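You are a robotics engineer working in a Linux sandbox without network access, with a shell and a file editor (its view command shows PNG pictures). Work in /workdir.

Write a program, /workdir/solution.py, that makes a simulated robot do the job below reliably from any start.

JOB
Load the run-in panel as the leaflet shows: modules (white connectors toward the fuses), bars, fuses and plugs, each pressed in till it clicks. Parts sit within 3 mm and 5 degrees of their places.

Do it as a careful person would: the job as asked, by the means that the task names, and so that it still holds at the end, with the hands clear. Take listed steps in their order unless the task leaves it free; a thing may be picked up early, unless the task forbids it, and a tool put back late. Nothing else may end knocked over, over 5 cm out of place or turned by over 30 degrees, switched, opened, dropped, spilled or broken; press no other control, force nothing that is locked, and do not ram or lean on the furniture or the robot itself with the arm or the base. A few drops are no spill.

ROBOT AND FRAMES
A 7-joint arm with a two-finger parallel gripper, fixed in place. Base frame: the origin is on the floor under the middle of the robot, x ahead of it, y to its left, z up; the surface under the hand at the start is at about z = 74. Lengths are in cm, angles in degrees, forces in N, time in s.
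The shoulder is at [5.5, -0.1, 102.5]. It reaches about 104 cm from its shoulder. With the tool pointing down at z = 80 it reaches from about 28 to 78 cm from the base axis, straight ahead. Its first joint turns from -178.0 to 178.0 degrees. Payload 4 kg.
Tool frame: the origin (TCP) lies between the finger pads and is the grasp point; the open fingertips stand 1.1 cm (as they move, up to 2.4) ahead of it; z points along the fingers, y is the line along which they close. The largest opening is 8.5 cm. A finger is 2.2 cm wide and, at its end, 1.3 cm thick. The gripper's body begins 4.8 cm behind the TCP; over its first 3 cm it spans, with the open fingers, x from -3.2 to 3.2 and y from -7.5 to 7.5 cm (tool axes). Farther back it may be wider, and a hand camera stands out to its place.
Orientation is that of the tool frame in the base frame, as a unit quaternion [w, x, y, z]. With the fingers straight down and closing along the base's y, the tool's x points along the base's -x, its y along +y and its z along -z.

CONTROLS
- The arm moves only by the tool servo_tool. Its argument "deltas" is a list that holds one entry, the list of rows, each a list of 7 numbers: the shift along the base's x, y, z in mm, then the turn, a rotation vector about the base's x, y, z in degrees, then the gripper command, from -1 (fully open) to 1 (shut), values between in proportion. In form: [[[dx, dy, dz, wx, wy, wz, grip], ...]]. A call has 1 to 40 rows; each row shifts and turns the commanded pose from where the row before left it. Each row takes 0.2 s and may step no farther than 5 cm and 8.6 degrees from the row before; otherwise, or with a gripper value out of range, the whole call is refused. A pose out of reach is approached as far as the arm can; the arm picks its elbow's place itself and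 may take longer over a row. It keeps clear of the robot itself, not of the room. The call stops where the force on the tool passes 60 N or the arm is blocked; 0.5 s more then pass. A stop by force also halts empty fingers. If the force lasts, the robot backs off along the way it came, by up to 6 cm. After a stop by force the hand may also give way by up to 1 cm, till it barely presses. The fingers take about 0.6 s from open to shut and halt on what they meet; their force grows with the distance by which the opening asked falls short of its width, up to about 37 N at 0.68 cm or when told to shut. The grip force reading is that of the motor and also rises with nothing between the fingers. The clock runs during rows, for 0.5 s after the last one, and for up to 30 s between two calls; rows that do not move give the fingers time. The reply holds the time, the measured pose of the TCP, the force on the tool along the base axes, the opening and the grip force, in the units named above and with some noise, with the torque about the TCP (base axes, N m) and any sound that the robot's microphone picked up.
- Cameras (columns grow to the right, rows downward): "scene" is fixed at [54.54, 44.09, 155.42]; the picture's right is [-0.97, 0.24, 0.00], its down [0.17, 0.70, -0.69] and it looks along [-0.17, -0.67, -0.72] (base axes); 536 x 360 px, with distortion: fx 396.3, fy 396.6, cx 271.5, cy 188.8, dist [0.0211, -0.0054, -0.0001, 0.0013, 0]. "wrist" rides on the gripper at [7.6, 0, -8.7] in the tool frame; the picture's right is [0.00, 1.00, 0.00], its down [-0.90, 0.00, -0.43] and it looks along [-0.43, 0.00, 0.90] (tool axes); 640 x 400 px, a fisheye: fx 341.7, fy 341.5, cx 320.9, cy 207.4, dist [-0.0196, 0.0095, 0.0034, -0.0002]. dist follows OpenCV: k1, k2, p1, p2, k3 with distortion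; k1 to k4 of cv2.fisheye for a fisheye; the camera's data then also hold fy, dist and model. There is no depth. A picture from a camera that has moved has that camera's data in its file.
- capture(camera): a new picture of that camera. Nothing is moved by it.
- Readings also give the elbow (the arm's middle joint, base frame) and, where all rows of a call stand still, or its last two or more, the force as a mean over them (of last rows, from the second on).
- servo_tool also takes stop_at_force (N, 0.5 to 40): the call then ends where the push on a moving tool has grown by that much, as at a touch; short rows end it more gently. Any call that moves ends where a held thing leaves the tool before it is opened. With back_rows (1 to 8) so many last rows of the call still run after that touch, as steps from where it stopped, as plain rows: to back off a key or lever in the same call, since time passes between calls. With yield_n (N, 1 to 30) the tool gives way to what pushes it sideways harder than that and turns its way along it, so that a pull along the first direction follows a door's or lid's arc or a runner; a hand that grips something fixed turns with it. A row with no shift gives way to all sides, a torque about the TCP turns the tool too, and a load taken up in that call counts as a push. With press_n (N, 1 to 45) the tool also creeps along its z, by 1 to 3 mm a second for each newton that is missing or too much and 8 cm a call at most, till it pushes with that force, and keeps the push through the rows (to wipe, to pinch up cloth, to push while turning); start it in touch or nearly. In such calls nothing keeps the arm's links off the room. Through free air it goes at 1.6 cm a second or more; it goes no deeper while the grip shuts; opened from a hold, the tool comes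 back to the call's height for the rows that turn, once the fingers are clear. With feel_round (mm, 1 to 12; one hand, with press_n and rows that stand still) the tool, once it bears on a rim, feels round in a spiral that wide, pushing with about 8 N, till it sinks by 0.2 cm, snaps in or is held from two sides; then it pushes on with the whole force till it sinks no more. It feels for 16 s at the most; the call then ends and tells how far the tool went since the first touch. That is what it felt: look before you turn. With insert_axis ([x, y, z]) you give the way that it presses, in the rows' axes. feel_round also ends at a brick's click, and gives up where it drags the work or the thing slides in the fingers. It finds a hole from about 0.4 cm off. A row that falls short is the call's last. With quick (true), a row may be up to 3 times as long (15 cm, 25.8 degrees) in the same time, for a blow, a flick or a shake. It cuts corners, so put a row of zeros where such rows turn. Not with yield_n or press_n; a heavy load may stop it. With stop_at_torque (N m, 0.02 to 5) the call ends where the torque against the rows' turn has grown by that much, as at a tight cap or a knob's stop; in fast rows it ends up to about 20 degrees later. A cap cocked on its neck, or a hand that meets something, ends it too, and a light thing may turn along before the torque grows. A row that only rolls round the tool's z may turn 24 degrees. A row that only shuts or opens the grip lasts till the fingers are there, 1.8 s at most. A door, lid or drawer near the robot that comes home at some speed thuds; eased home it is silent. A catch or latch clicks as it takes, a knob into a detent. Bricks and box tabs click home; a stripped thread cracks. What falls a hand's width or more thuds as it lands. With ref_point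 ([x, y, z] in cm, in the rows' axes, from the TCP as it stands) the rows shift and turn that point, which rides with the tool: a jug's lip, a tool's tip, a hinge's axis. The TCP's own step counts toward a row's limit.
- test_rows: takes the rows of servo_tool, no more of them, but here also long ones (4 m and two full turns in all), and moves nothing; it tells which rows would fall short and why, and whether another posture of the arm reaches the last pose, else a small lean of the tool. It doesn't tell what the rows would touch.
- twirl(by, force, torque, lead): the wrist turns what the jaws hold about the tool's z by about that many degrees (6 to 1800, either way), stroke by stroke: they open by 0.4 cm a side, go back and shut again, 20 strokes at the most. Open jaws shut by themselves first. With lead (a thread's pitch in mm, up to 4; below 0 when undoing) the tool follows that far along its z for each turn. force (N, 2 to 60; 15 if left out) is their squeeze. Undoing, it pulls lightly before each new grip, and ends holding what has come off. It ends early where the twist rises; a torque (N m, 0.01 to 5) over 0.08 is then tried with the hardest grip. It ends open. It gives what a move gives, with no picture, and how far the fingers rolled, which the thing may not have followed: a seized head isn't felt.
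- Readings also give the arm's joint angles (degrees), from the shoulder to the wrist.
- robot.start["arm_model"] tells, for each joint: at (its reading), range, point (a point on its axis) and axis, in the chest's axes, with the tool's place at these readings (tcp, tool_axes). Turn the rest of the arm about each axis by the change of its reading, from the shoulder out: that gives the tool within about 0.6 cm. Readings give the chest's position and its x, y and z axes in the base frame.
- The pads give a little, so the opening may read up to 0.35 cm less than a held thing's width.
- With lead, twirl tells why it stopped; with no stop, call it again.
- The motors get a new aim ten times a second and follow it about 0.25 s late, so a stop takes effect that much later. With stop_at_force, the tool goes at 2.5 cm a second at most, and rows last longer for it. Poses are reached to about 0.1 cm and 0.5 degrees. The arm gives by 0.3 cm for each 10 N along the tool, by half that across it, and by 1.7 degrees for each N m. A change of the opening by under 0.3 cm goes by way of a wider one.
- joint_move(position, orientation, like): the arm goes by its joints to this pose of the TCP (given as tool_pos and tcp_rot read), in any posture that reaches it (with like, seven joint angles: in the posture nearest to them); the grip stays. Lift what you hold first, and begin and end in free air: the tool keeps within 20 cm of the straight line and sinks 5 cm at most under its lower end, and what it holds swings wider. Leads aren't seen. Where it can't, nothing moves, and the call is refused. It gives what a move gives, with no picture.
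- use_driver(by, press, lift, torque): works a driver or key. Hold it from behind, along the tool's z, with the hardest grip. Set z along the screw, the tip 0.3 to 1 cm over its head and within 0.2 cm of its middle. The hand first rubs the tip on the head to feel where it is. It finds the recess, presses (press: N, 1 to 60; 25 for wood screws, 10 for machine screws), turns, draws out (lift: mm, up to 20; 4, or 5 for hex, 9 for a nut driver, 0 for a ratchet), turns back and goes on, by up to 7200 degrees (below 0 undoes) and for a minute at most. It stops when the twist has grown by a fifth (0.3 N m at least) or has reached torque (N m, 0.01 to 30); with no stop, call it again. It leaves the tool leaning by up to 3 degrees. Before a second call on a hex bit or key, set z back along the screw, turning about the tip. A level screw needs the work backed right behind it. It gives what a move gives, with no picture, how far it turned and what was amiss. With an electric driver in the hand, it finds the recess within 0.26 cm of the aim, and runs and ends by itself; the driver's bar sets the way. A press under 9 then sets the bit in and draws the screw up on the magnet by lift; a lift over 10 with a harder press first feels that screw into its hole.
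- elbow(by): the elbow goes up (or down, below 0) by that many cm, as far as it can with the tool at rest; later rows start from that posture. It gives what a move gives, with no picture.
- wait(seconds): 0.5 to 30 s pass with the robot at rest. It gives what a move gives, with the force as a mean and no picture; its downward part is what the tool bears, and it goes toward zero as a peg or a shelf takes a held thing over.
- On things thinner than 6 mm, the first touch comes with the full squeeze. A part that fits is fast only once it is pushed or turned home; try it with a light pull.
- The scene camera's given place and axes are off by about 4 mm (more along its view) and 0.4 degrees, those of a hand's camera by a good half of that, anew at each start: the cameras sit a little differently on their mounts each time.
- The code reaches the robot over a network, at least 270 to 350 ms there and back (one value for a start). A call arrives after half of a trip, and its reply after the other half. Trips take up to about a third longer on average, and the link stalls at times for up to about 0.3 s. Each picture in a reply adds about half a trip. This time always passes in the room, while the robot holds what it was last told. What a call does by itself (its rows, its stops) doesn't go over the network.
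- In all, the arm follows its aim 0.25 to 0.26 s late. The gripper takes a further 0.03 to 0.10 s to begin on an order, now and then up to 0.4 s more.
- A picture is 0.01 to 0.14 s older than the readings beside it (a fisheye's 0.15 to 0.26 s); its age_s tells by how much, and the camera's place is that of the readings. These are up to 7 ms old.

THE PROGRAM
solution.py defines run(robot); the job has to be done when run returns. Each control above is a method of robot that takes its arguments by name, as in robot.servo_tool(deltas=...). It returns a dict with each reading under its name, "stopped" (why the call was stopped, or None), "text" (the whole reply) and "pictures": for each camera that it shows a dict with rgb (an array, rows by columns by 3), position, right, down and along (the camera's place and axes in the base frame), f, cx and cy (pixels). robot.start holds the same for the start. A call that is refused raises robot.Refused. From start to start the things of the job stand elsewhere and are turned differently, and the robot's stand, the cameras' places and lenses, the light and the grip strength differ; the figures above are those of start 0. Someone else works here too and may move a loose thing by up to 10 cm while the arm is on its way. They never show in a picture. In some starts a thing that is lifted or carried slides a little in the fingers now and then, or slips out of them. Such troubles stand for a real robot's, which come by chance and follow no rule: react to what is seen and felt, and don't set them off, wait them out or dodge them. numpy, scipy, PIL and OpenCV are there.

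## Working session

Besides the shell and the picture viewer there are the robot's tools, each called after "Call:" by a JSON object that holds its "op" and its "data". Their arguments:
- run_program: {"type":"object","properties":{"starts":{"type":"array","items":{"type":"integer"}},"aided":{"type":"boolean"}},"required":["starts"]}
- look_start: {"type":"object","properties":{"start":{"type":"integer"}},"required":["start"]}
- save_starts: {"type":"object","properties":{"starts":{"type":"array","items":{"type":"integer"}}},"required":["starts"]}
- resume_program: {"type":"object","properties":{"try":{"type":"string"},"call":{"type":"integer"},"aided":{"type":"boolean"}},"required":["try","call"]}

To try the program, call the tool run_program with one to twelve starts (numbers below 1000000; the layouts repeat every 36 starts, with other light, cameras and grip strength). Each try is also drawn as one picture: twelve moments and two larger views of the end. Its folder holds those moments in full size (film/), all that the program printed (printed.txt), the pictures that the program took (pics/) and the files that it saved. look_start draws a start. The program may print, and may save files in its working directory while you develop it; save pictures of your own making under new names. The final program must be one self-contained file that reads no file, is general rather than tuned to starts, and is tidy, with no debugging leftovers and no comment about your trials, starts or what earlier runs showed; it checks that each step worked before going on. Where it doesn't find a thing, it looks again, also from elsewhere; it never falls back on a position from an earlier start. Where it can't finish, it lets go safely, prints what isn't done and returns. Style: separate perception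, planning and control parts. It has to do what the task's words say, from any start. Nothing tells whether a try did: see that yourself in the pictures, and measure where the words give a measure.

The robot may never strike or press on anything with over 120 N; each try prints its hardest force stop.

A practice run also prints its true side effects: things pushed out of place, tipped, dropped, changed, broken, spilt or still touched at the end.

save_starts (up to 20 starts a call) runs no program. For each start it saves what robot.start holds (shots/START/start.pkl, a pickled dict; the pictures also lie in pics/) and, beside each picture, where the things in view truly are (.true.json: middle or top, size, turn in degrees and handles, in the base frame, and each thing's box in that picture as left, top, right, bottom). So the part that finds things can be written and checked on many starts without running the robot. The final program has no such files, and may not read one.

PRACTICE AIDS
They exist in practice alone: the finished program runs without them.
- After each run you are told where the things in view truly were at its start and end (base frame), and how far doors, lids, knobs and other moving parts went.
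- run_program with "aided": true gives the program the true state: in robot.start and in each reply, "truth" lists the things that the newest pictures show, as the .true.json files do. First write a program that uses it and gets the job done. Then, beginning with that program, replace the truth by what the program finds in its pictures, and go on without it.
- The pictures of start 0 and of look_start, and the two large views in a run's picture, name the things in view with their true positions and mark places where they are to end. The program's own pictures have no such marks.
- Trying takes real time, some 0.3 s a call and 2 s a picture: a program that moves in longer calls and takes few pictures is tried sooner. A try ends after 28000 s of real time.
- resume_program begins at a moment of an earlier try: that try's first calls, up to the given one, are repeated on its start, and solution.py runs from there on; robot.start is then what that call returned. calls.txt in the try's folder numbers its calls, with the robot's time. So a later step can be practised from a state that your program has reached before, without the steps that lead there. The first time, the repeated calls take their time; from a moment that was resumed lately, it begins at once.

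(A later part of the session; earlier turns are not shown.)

View /workdir/v/all0.png

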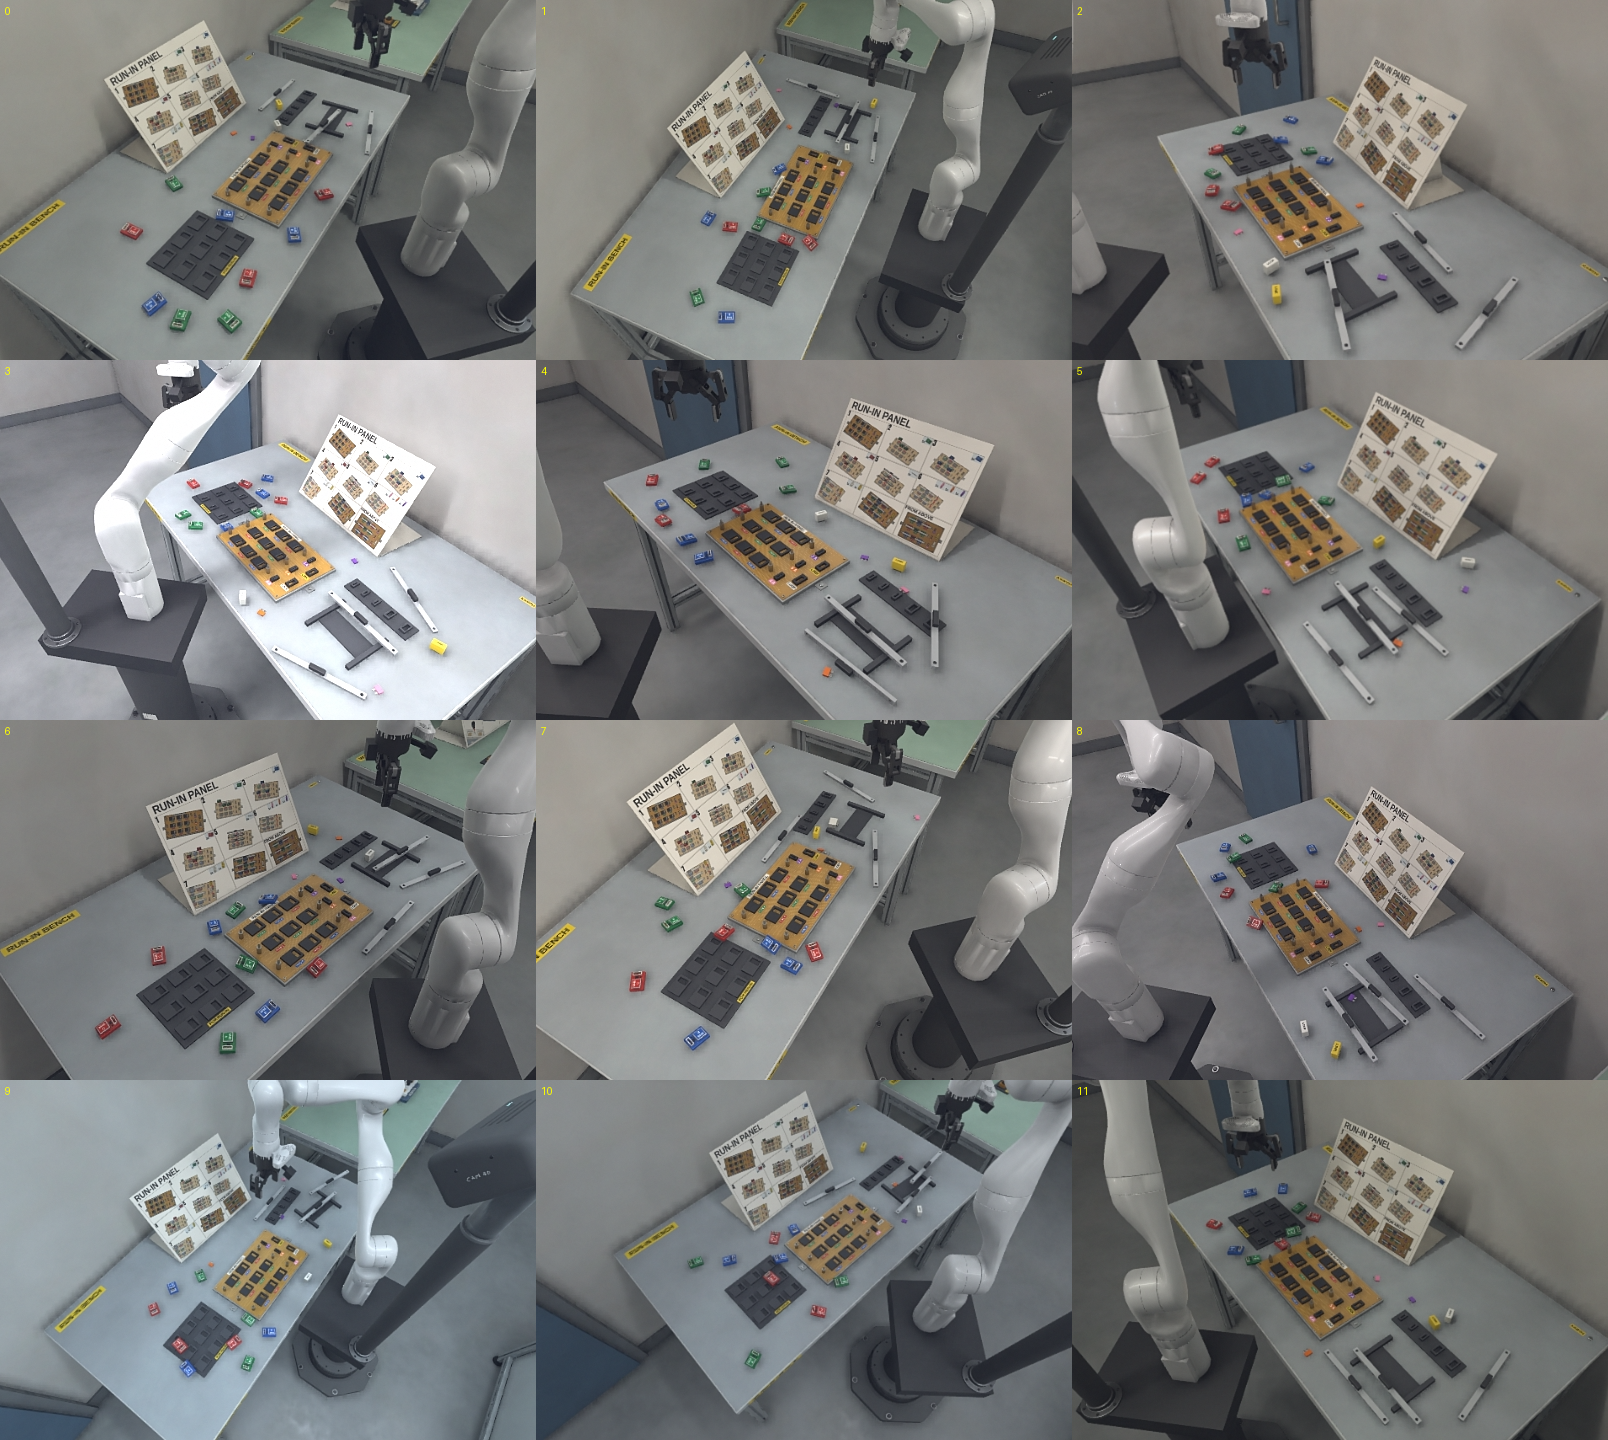

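```bash
mkdir -p /workdir/dev; cd /workdir; cat > dev/lib.py <<'EOF'
import numpy as np, cv2, pickle, json, os
from scipy.spatial.transform import Rotation as Rot
def qR(q): return Rot.from_quat([q[1],q[2],q[3],q[0]]).as_matrix()
def Rq(R):
    x,y,z,w=Rot.from_matrix(R).as_quat(); return [float(w),float(x),float(y),float(z)]
def Rz(a): return Rot.from_euler('z',a,degrees=True).as_matrix()
def Ry(a): return Rot.from_euler('y',a,degrees=True).as_matrix()
def Rx(a): return Rot.from_euler('x',a,degrees=True).as_matrix()
DOWN=np.diag([-1.,1,-1])
def down(yaw,pitch=0): return Rz(yaw)@Ry(pitch)@DOWN
class Cam:
    def __init__(s,p):
        s.p=np.array(p['position'],float); R=np.array([p['right'],p['down'],p['along']],float)
        u,_,vt=np.linalg.svd(R); s.R=u@vt
        s.K=np.array([[p['f'],0,p['cx']],[0,p['fy'],p['cy']],[0,0,1.]]); s.d=np.array(p['dist'],float); s.fish=p['model']=='fisheye'
        s.rgb=p.get('rgb')
    def proj(s,X):
        X=np.asarray(X,float); c=(X-s.p)@s.R.T
        x,y,z=c[...,0],c[...,1],c[...,2]
        if s.fish:
            r=np.hypot(x,y)+1e-12; t=np.arctan2(r,z); t2=t*t
            k=t*(1+t2*(s.d[0]+t2*(s.d[1]+t2*(s.d[2]+t2*s.d[3]))))/r
            a,b=x*k,y*k
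        else:
            x,y=x/z,y/z; r2=x*x+y*y; k1,k2,p1,p2,k3=s.d; k=1+r2*(k1+r2*(k2+r2*k3))
            a=x*k+2*p1*x*y+p2*(r2+2*x*x); b=y*k+p1*(r2+2*y*y)+2*p2*x*y
        return np.stack([a*s.K[0,0]+s.K[0,2],b*s.K[1,1]+s.K[1,2]],-1)
    def ray(s,uv):
        uv=np.asarray(uv,float); q=uv.reshape(-1,1,2)
        n=(cv2.fisheye.undistortPoints(q,s.K,s.d) if s.fish else cv2.undistortPoints(q,s.K,s.d)).reshape(-1,2)
        d=np.c_[n,np.ones(len(n))]@s.R; d/=np.linalg.norm(d,axis=1,keepdims=True)
        return d.reshape(uv.shape[:-1]+(3,))
    def hit(s,uv,z):
        d=s.ray(uv); return s.p+d*((z-s.p[2])/d[...,2:3])
    def ortho(s,c,yaw,w,h,res,z,interp=cv2.INTER_CUBIC):
        xs=(np.arange(int(w*res))+.5)/res-w/2; ys=h/2-(np.arange(int(h*res))+.5)/res
        gx,gy=np.meshgrid(xs,ys); ca,sa=np.cos(np.radians(yaw)),np.sin(np.radians(yaw))
        X=np.stack([c[0]+ca*gx-sa*gy,c[1]+sa*gx+ca*gy,np.full_like(gx,z)],-1)
        m=s.proj(X).astype(np.float32)
        return cv2.remap(s.rgb,m[...,0],m[...,1],interp)
def load(png):
    from PIL import Image
    p=json.load(open(png[:-4]+'.json')); p['rgb']=np.array(Image.open(png).convert('RGB')); return Cam(p)
class Arm:
    def __init__(s,robot):
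        s.r=robot; s.last=robot.start; s.grip=-1.
        s.p=np.array(s.last['tool_pos'],float); s.R=qR(s.last['tcp_rot'])
    def sync(s):
        s.p=np.array(s.last['tool_pos'],float); s.R=qR(s.last['tcp_rot'])
    def rows(s,p,R,step=4.,turn=8.):
        d=np.array(p,float)-s.p; w=Rot.from_matrix(R@s.R.T).as_rotvec(degrees=True)
        n=int(max(1,np.ceil(np.linalg.norm(d)/step),np.ceil(np.linalg.norm(w)/turn)))
        return [list(map(float,[*(d*10/n),*(w/n),s.grip]))]*n
    def go(s,p,R=None,step=4.,**kw):
        R=s.R if R is None else R
        rows=s.rows(p,R,step)
        for i in range(0,len(rows),40):
            s.last=s.r.servo_tool(deltas=[rows[i:i+40]],**kw)
        s.sync()
        return s.last
    def hand(s,g,n=1):
        s.grip=g; s.last=s.r.servo_tool(deltas=[[[0,0,0,0,0,0,float(g)]]*n]); return s.last
    def snap(s,cam='wrist'):
        return s.r.capture(camera=cam)
EOF
python3 - <<'EOF'
import sys; sys.path.insert(0,'dev')
from lib import *
c=load('shots/0/pics/000_scene.png')
print(c.hit(np.array([[426,393],[556,452],[665,307],[546,264],[335,345],[492,207]])/2,74.5))
w=load('shots/0/pics/000_wrist.png')
print(w.hit((np.array([[507,955],[345,1133],[612,1330],[772,1215]])-[0,720])/1.8,74.8))
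EOF
```

```text
[[ 52.41796018 -32.71832247  74.5       ]
 [ 37.45442395 -18.26492115  74.5       ]
 [ 13.89553617 -41.95014139  74.5       ]
 [ 29.20684758 -56.79440959  74.5       ]
 [ 64.10853041 -45.54132685  74.5       ]
 [ 34.62607515 -75.01971774  74.5       ]]
[[ 13.54326161 -41.01559714  74.8       ]
 [ 28.47024488 -55.9126094   74.8       ]
 [ 51.88712784 -32.35700939  74.8       ]
 [ 37.16433173 -17.98267829  74.8       ]]
```

```bash
cd /workdir; python3 - <<'EOF'
import sys; sys.path.insert(0,'dev')
from lib import *
c=load('shots/0/pics/000_scene.png')
for z in [92,94,96,98,100]:
    print(c.hit(np.array([[208,160],[408,41]])/2,z).round(1).tolist())
EOF
cat > solution.py <<'EOF'
import sys,os; sys.path.insert(0,'/workdir/dev')
from lib import *
import time
def run(robot):
    print(os.getcwd())
    a=Arm(robot)
    def look(camp,yaw,pitch):
        R=down(yaw,pitch); p=np.array(camp)-R@np.array([7.6,0,-8.7])
        t=time.time(); r=a.go(p,R); t1=time.time()
        print(r['text'],list(r.get('pictures',{}).keys()),t1-t)
        r=a.snap(); print(r['text'],time.time()-t1)
    u=np.array([.707,.707,0]); n=np.array([.707,-.707,0]); c=np.array([32.8,-36.8,0]); Z=np.array([0,0,1.])
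    look(c-n*6+Z*108,-45,0)
    look(c+n*8+Z*110,-45,-30)
    for h,f in [(108,17),(100,10)]:
        for s in (-13,0,13):
            look(c+n*f+u*s+Z*h,-45,-25)
    look(c+Z*105,-45,0)
    for s in (-10,0,10):
        for f in (-9,-1):
            look(c+n*f+u*s+Z*92,-45,0)
    look(c+Z*105,-45,0)
EOF
```

```text
[[78.0, -71.5, 92.0], [43.6, -106.2, 92.0]]
[[77.3, -67.8, 94.0], [43.9, -101.5, 94.0]]
[[76.5, -64.2, 96.0], [44.3, -96.8, 96.0]]
[[75.8, -60.6, 98.0], [44.6, -92.0, 98.0]]
[[75.1, -56.9, 100.0], [45.0, -87.3, 100.0]]
```

```bash
cd /workdir; sed -i 's/\[(108,17),(100,10)\]/[(104,25),(96,20),(88,15)]/' solution.py
```

```text
(no output)
```

Call:
{"op": "run_program", "data": {"starts": [0], "aided": true}}

```text
start 0: the program ran to its end; ended at 52 s after 38 calls; force stops 0; side effects: none; picture: runs/003_start0/film.png
truly, at the start (base frame, cm): plug-in module middle [63.5, 1.7, 74.8], turned 66.0 degrees; plug-in module middle [53.4, 4.5, 74.8], turned 122.0 degrees; plug-in module middle [61.7, -39.7, 74.8], turned -64.0 degrees; plug-in module middle [68.7, -3.4, 74.8], turned -151.0 degrees; plug-in module middle [33.6, -14.1, 74.8], turned 80.0 degrees; plug-in module middle [49.5, -24.6, 74.8], turned -17.0 degrees; plug-in module middle [47.5, -4.7, 74.8], turned 65.0 degrees; plug-in module middle [21.5, -25.6, 74.8], turned 9.0 degrees; plug-in module middle [73.4, -25.2, 74.8], turned -37.0 degrees; hold-down bar middle [11.6, -54.2, 76.2], turned -137.0 degrees; hold-down bar middle [-2.5, -49.0, 75.0], turned 62.0 degrees; hold-down bar middle [21.3, -77.3, 75.0], turned -136.0 degrees; fuse middle [35.2, -55.0, 74.3], turned -14.0 degrees; fuse middle [41.0, -59.3, 74.3], turned 115.0 degrees; fuse middle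 [2.5, -54.1, 74.3], turned -84.0 degrees; supply link middle [23.0, -68.9, 75.5], turned -178.0 degrees
truly, at the end (base frame, cm): plug-in module middle [63.5, 1.7, 74.8], turned 66.0 degrees; plug-in module middle [53.4, 4.5, 74.8], turned 122.0 degrees; plug-in module middle [61.7, -39.7, 74.8], turned -64.0 degrees; plug-in module middle [68.7, -3.4, 74.8], turned -151.0 degrees; plug-in module middle [33.6, -14.1, 74.8], turned 80.0 degrees; plug-in module middle [49.5, -24.6, 74.8], turned -17.0 degrees; plug-in module middle [47.5, -4.7, 74.8], turned 65.0 degrees; plug-in module middle [21.5, -25.6, 74.8], turned 9.0 degrees; plug-in module middle [73.4, -25.2, 74.8], turned -37.0 degrees; hold-down bar middle [11.6, -54.2, 76.2], turned -137.0 degrees; hold-down bar middle [-2.5, -49.0, 75.0], turned 62.0 degrees; hold-down bar middle [21.3, -77.3, 75.0], turned -136.0 degrees; fuse middle [35.2, -55.0, 74.3], turned -14.0 degrees; fuse middle [41.0, -59.3, 74.3], turned 115.0 degrees; fuse middle [2.5, -54.1, 74.3], turned -84.0 degrees; supply link middle [23.0, -68.9, 75.5], turned -178.0 degrees
ition: [0.01, -0.01, 102.48]
chest axes: [[1.0, 0.0, 0.0], [0.0, 1.0, 0.0], [0.0, 0.0, 1.0]] [] 1.3708925247192383
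taken 2.3632891178131104
t: 41.2
tool_pos: [31.76, -35.78, 83.32]
tcp_rot: [0.001, 0.381, 0.925, -0.001]
contact_force: [0.0, 0.7, 0.0]
torque: [-0.01, 0.06, 0.01]
finger_gap: 8.52
finger_force: 0.2
joint angles: [-21.5, 41.4, 51.2, 106.3, -40.7, 52.4, -132.8]
elbow: [31.97, -10.84, 133.97]
joints allow a turn about the tool's z of: [60.0, -360.0]
chest position: [0.01, -0.0, 102.48]
chest axes: [[1.0, 0.0, 0.0], [0.0, 1.0, 0.0], [0.0, 0.0, 1.0]] [] 1.8439030647277832
taken 2.6189775466918945
t: 43.9
tool_pos: [37.3, -41.47, 83.27]
tcp_rot: [0.001, 0.387, 0.922, 0.001]
contact_force: [-1.2, 0.1, -0.5]
torque: [0.01, -0.01, -0.03]
finger_gap: 8.52
finger_force: 0.0
joint angles: [-25.1, 49.0, 49.9, 89.6, -41.4, 61.4, -139.5]
elbow: [34.77, -14.23, 129.68]
joints allow a turn about the tool's z of: [50.0, -360.0]
chest position: [0.01, -0.01, 102.48]
chest axes: [[1.0, 0.0, 0.0], [0.0, 1.0, 0.0], [0.0, 0.0, 1.0]] [] 2.5356626510620117
taken 2.878514051437378
t: 46.1
tool_pos: [38.92, -28.82, 83.33]
tcp_rot: [0.001, 0.383, 0.924, 0.0]
contact_force: [1.2, 0.5, -0.1]
torque: [-0.02, 0.02, 0.0]
finger_gap: 8.52
finger_force: 0.0
joint angles: [-7.7, 41.5, 52.2, 106.9, -41.4, 52.6, -145.2]
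elbow: [34.1, -4.83, 133.56]
joints allow a turn about the tool's z of: [50.0, -360.0]
chest position: [0.01, -0.01, 102.48]
chest axes: [[1.0, 0.0, 0.0], [0.0, 1.0, 0.0], [0.0, 0.0, 1.0]] [] 1.8688836097717285
taken 2.355881929397583
t: 47.9
tool_pos: [44.58, -34.46, 83.08]
tcp_rot: [-0.002, 0.383, 0.924, 0.002]
contact_force: [1.0, -0.6, -1.1]
torque: [0.01, 0.03, 0.0]
finger_gap: 8.52
finger_force: 0.1
joint angles: [-13.5, 49.3, 50.5, 89.9, -41.9, 61.6, -149.8]
elbow: [37.16, -8.43, 129.39]
joints allow a turn about the tool's z of: [40.0, -360.0]
chest position: [0.01, -0.01, 102.48]
chest axes: [[1.0, 0.0, 0.0], [0.0, 1.0, 0.0], [0.0, 0.0, 1.0]] [] 1.5219190120697021
taken 2.4753570556640625
t: 51.0
tool_pos: [38.2, -42.07, 96.31]
tcp_rot: [0.002, 0.382, 0.924, -0.003]
contact_force: [-0.9, -0.2, -0.7]
torque: [-0.04, -0.02, -0.04]
finger_gap: 8.52
finger_force: 0.1
joint angles: [-23.3, 41.2, 55.5, 77.3, -33.6, 78.2, -146.4]
elbow: [31.46, -12.08, 133.83]
joints allow a turn about the tool's z of: [40.0, -360.0]
chest position: [0.01, -0.01, 102.48]
chest axes: [[1.0, 0.0, 0.0], [0.0, 1.0, 0.0], [0.0, 0.0, 1.0]] [] 2.608086585998535
taken 2.840794563293457
```

```bash
cd /workdir; ls -R runs | head -80; head -30 runs/003_start0/printed.txt; head -10 runs/003_start0/calls.txt
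```

```text
runs:
003_start0

runs/003_start0:
calls.txt
film
film.png
pics
printed.txt
solution.py

runs/003_start0/film:
00_0s.png
01_6s.png
02_12s.png
03_12s.png
04_17s.png
05_25s.png
06_30s.png
07_37s.png
08_44s.png
09_44s.png
10_51s.png
11_52s.png

runs/003_start0/pics:
000_scene.json
000_scene.png
000_wrist.json
000_wrist.png
002_wrist.json
002_wrist.png
005_wrist.json
005_wrist.png
007_wrist.json
007_wrist.png
010_wrist.json
010_wrist.png
012_wrist.json
012_wrist.png
015_wrist.json
015_wrist.png
017_wrist.json
017_wrist.png
019_wrist.json
019_wrist.png
022_wrist.json
022_wrist.png
024_wrist.json
024_wrist.png
027_wrist.json
027_wrist.png
029_wrist.json
029_wrist.png
032_wrist.json
032_wrist.png
034_wrist.json
034_wrist.png
036_wrist.json
036_wrist.png
039_wrist.json
039_wrist.png
041_wrist.json
041_wrist.png
043_wrist.json
043_wrist.png
046_wrist.json
046_wrist.png
/workdir/runs/003_start0
t: 2.9
tool_pos: [33.86, -37.86, 99.53]
tcp_rot: [0.001, 0.383, 0.924, 0.0]
contact_force: [-0.3, 0.6, -1.2]
torque: [0.01, 0.02, 0.02]
finger_gap: 8.52
finger_force: 0.2
joint angles: [-52.6, 24.2, 2.0, 85.0, -1.0, 70.7, -170.4]
elbow: [16.05, -14.11, 140.85]
joints allow a turn about the tool's z of: [10.0, -360.0]
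chest position: [0.01, -0.01, 102.48]
chest axes: [[1.0, 0.0, 0.0], [0.0, 1.0, 0.0], [0.0, 0.0, 1.0]] [] 2.094961643218994
taken 2.4050824642181396
t: 6.0
tool_pos: [46.18, -50.37, 106.15]
tcp_rot: [0.237, 0.37, 0.893, -0.1]
contact_force: [0.3, -0.5, 0.5]
torque: [0.0, 0.02, 0.0]
finger_gap: 8.52
finger_force: 0.1
joint angles: [-52.1, 26.1, 2.2, 77.2, -7.0, 47.3, -167.8]
elbow: [16.96, -14.98, 140.4]
joints allow a turn about the tool's z of: [30.0, -360.0]
chest position: [0.01, -0.01, 102.48]
chest axes: [[1.0, 0.0, 0.0], [0.0, 1.0, 0.0], [0.0, 0.0, 1.0]] [] 2.1724677085876465
taken 2.749532699584961
t: 9.3
tool_pos: [48.57, -70.01, 99.56]
tcp_rot: [0.205, 0.373, 0.901, -0.083]
1 2.9 s servo_tool
2 3.2 s capture
3 6.0 s servo_tool
4 6.4 s capture
5 9.3 s servo_tool
6 9.6 s capture
7 11.6 s servo_tool
8 11.9 s capture
9 14.0 s servo_tool
10 14.3 s capture
```

```bash
cd /workdir; cat > dev/mont.py <<'EOF'
import sys
from PIL import Image, ImageDraw
def mont(files,out,cols=2,scale=1.,crop=None):
    ims=[Image.open(f).convert('RGB') for f in files]
    if crop: ims=[i.crop(crop) for i in ims]
    ims=[i.resize((int(i.width*scale),int(i.height*scale)),Image.LANCZOS) for i in ims]
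    w=max(i.width for i in ims); h=max(i.height for i in ims)
    c=Image.new('RGB',(w*cols,h*((len(ims)+cols-1)//cols)))
    for k,(i,f) in enumerate(zip(ims,files)):
        ImageDraw.Draw(i).text((3,3),f.split('/')[-1][:-4],fill='yellow'); c.paste(i,((k%cols)*w,(k//cols)*h))
    c.save(out)
if __name__=='__main__':
    out,cols,scale=sys.argv[1:4]; mont(sys.argv[4:],out,int(cols),float(scale))
EOF
python3 - <<'EOF'
import sys; sys.path.insert(0,'dev')
from mont import mont
mont([f'runs/003_start0/pics/{i:03d}_wrist.png' for i in (7,10,12,15,17,19,22,24,27)],'v/a.png',3,1.3,(100,0,540,300))
EOF
```

```text
(no output)
```

View /workdir/v/a.png

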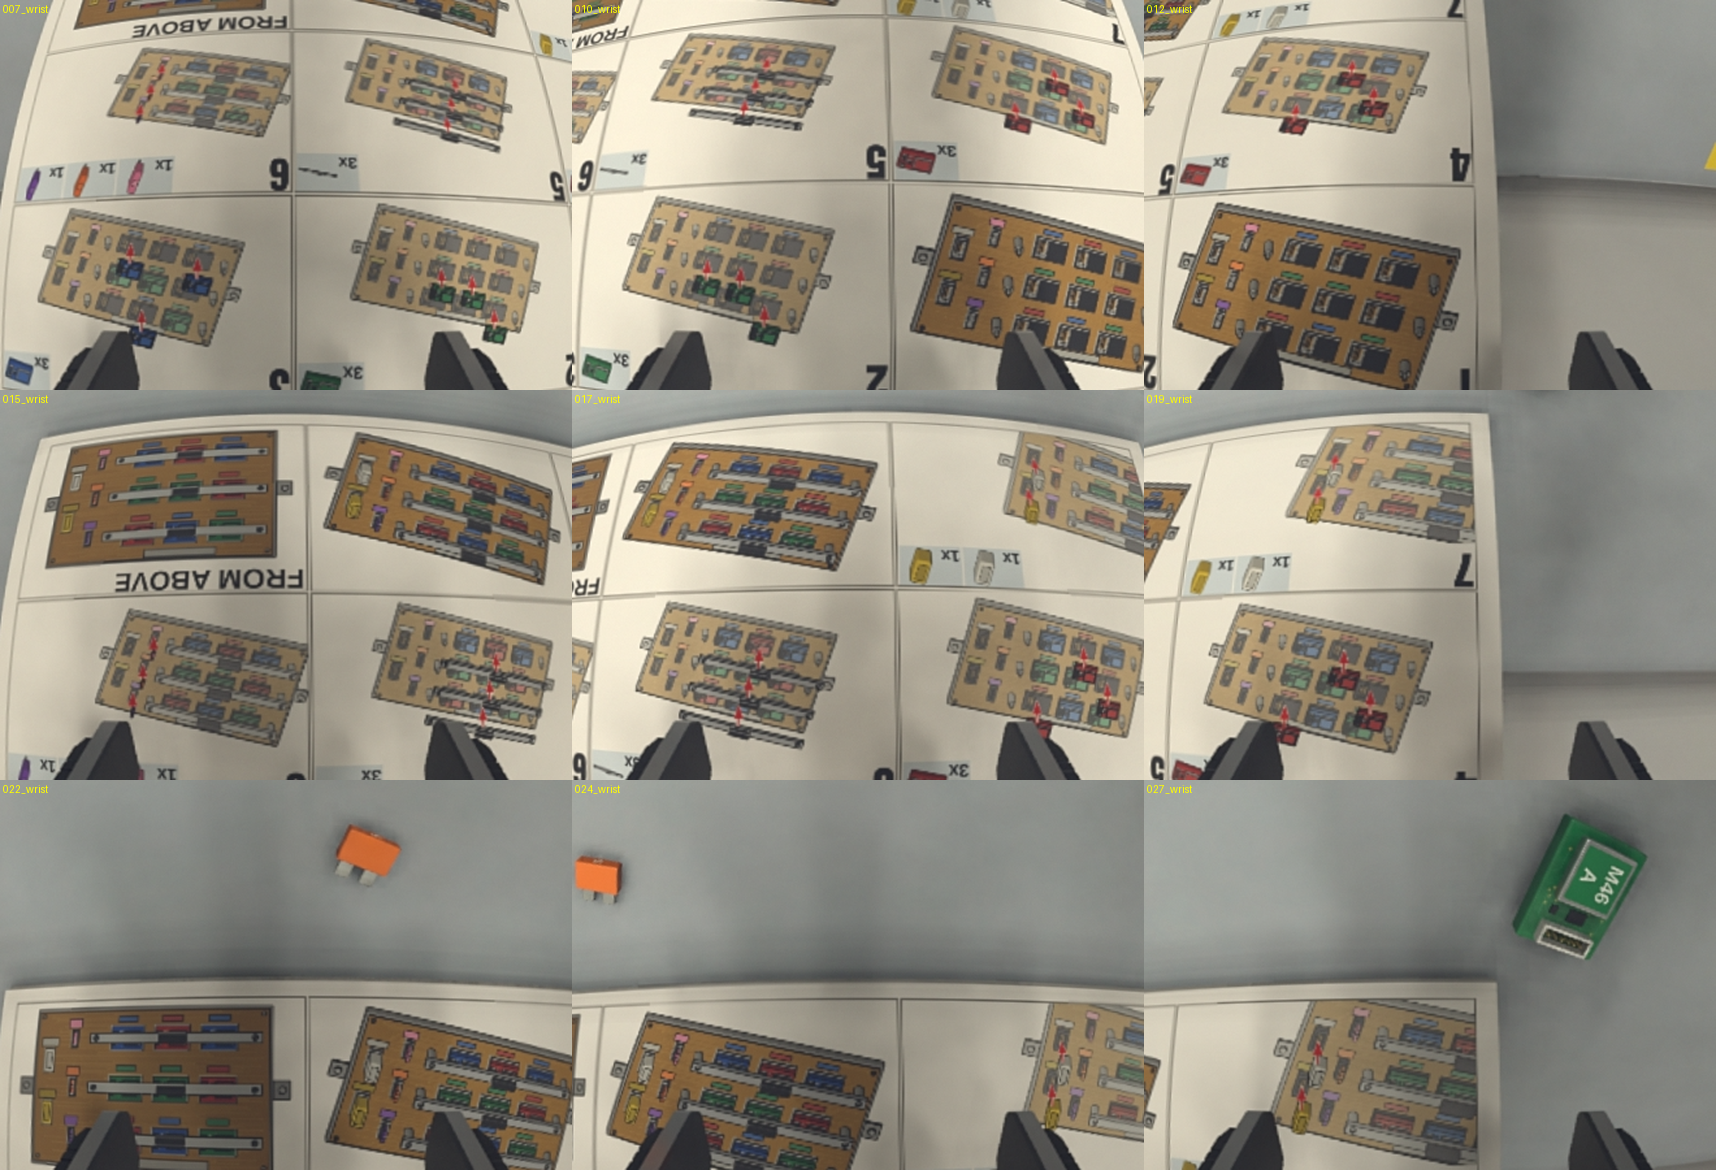

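```bash
cd /workdir; python3 - <<'EOF'
import sys; sys.path.insert(0,'dev')
from mont import mont
mont([f'runs/003_start0/pics/{i:03d}_wrist.png' for i in (2,32,34,36,39,41)],'v/a.png',2,1.4)
EOF
```

```text
(no output)
```

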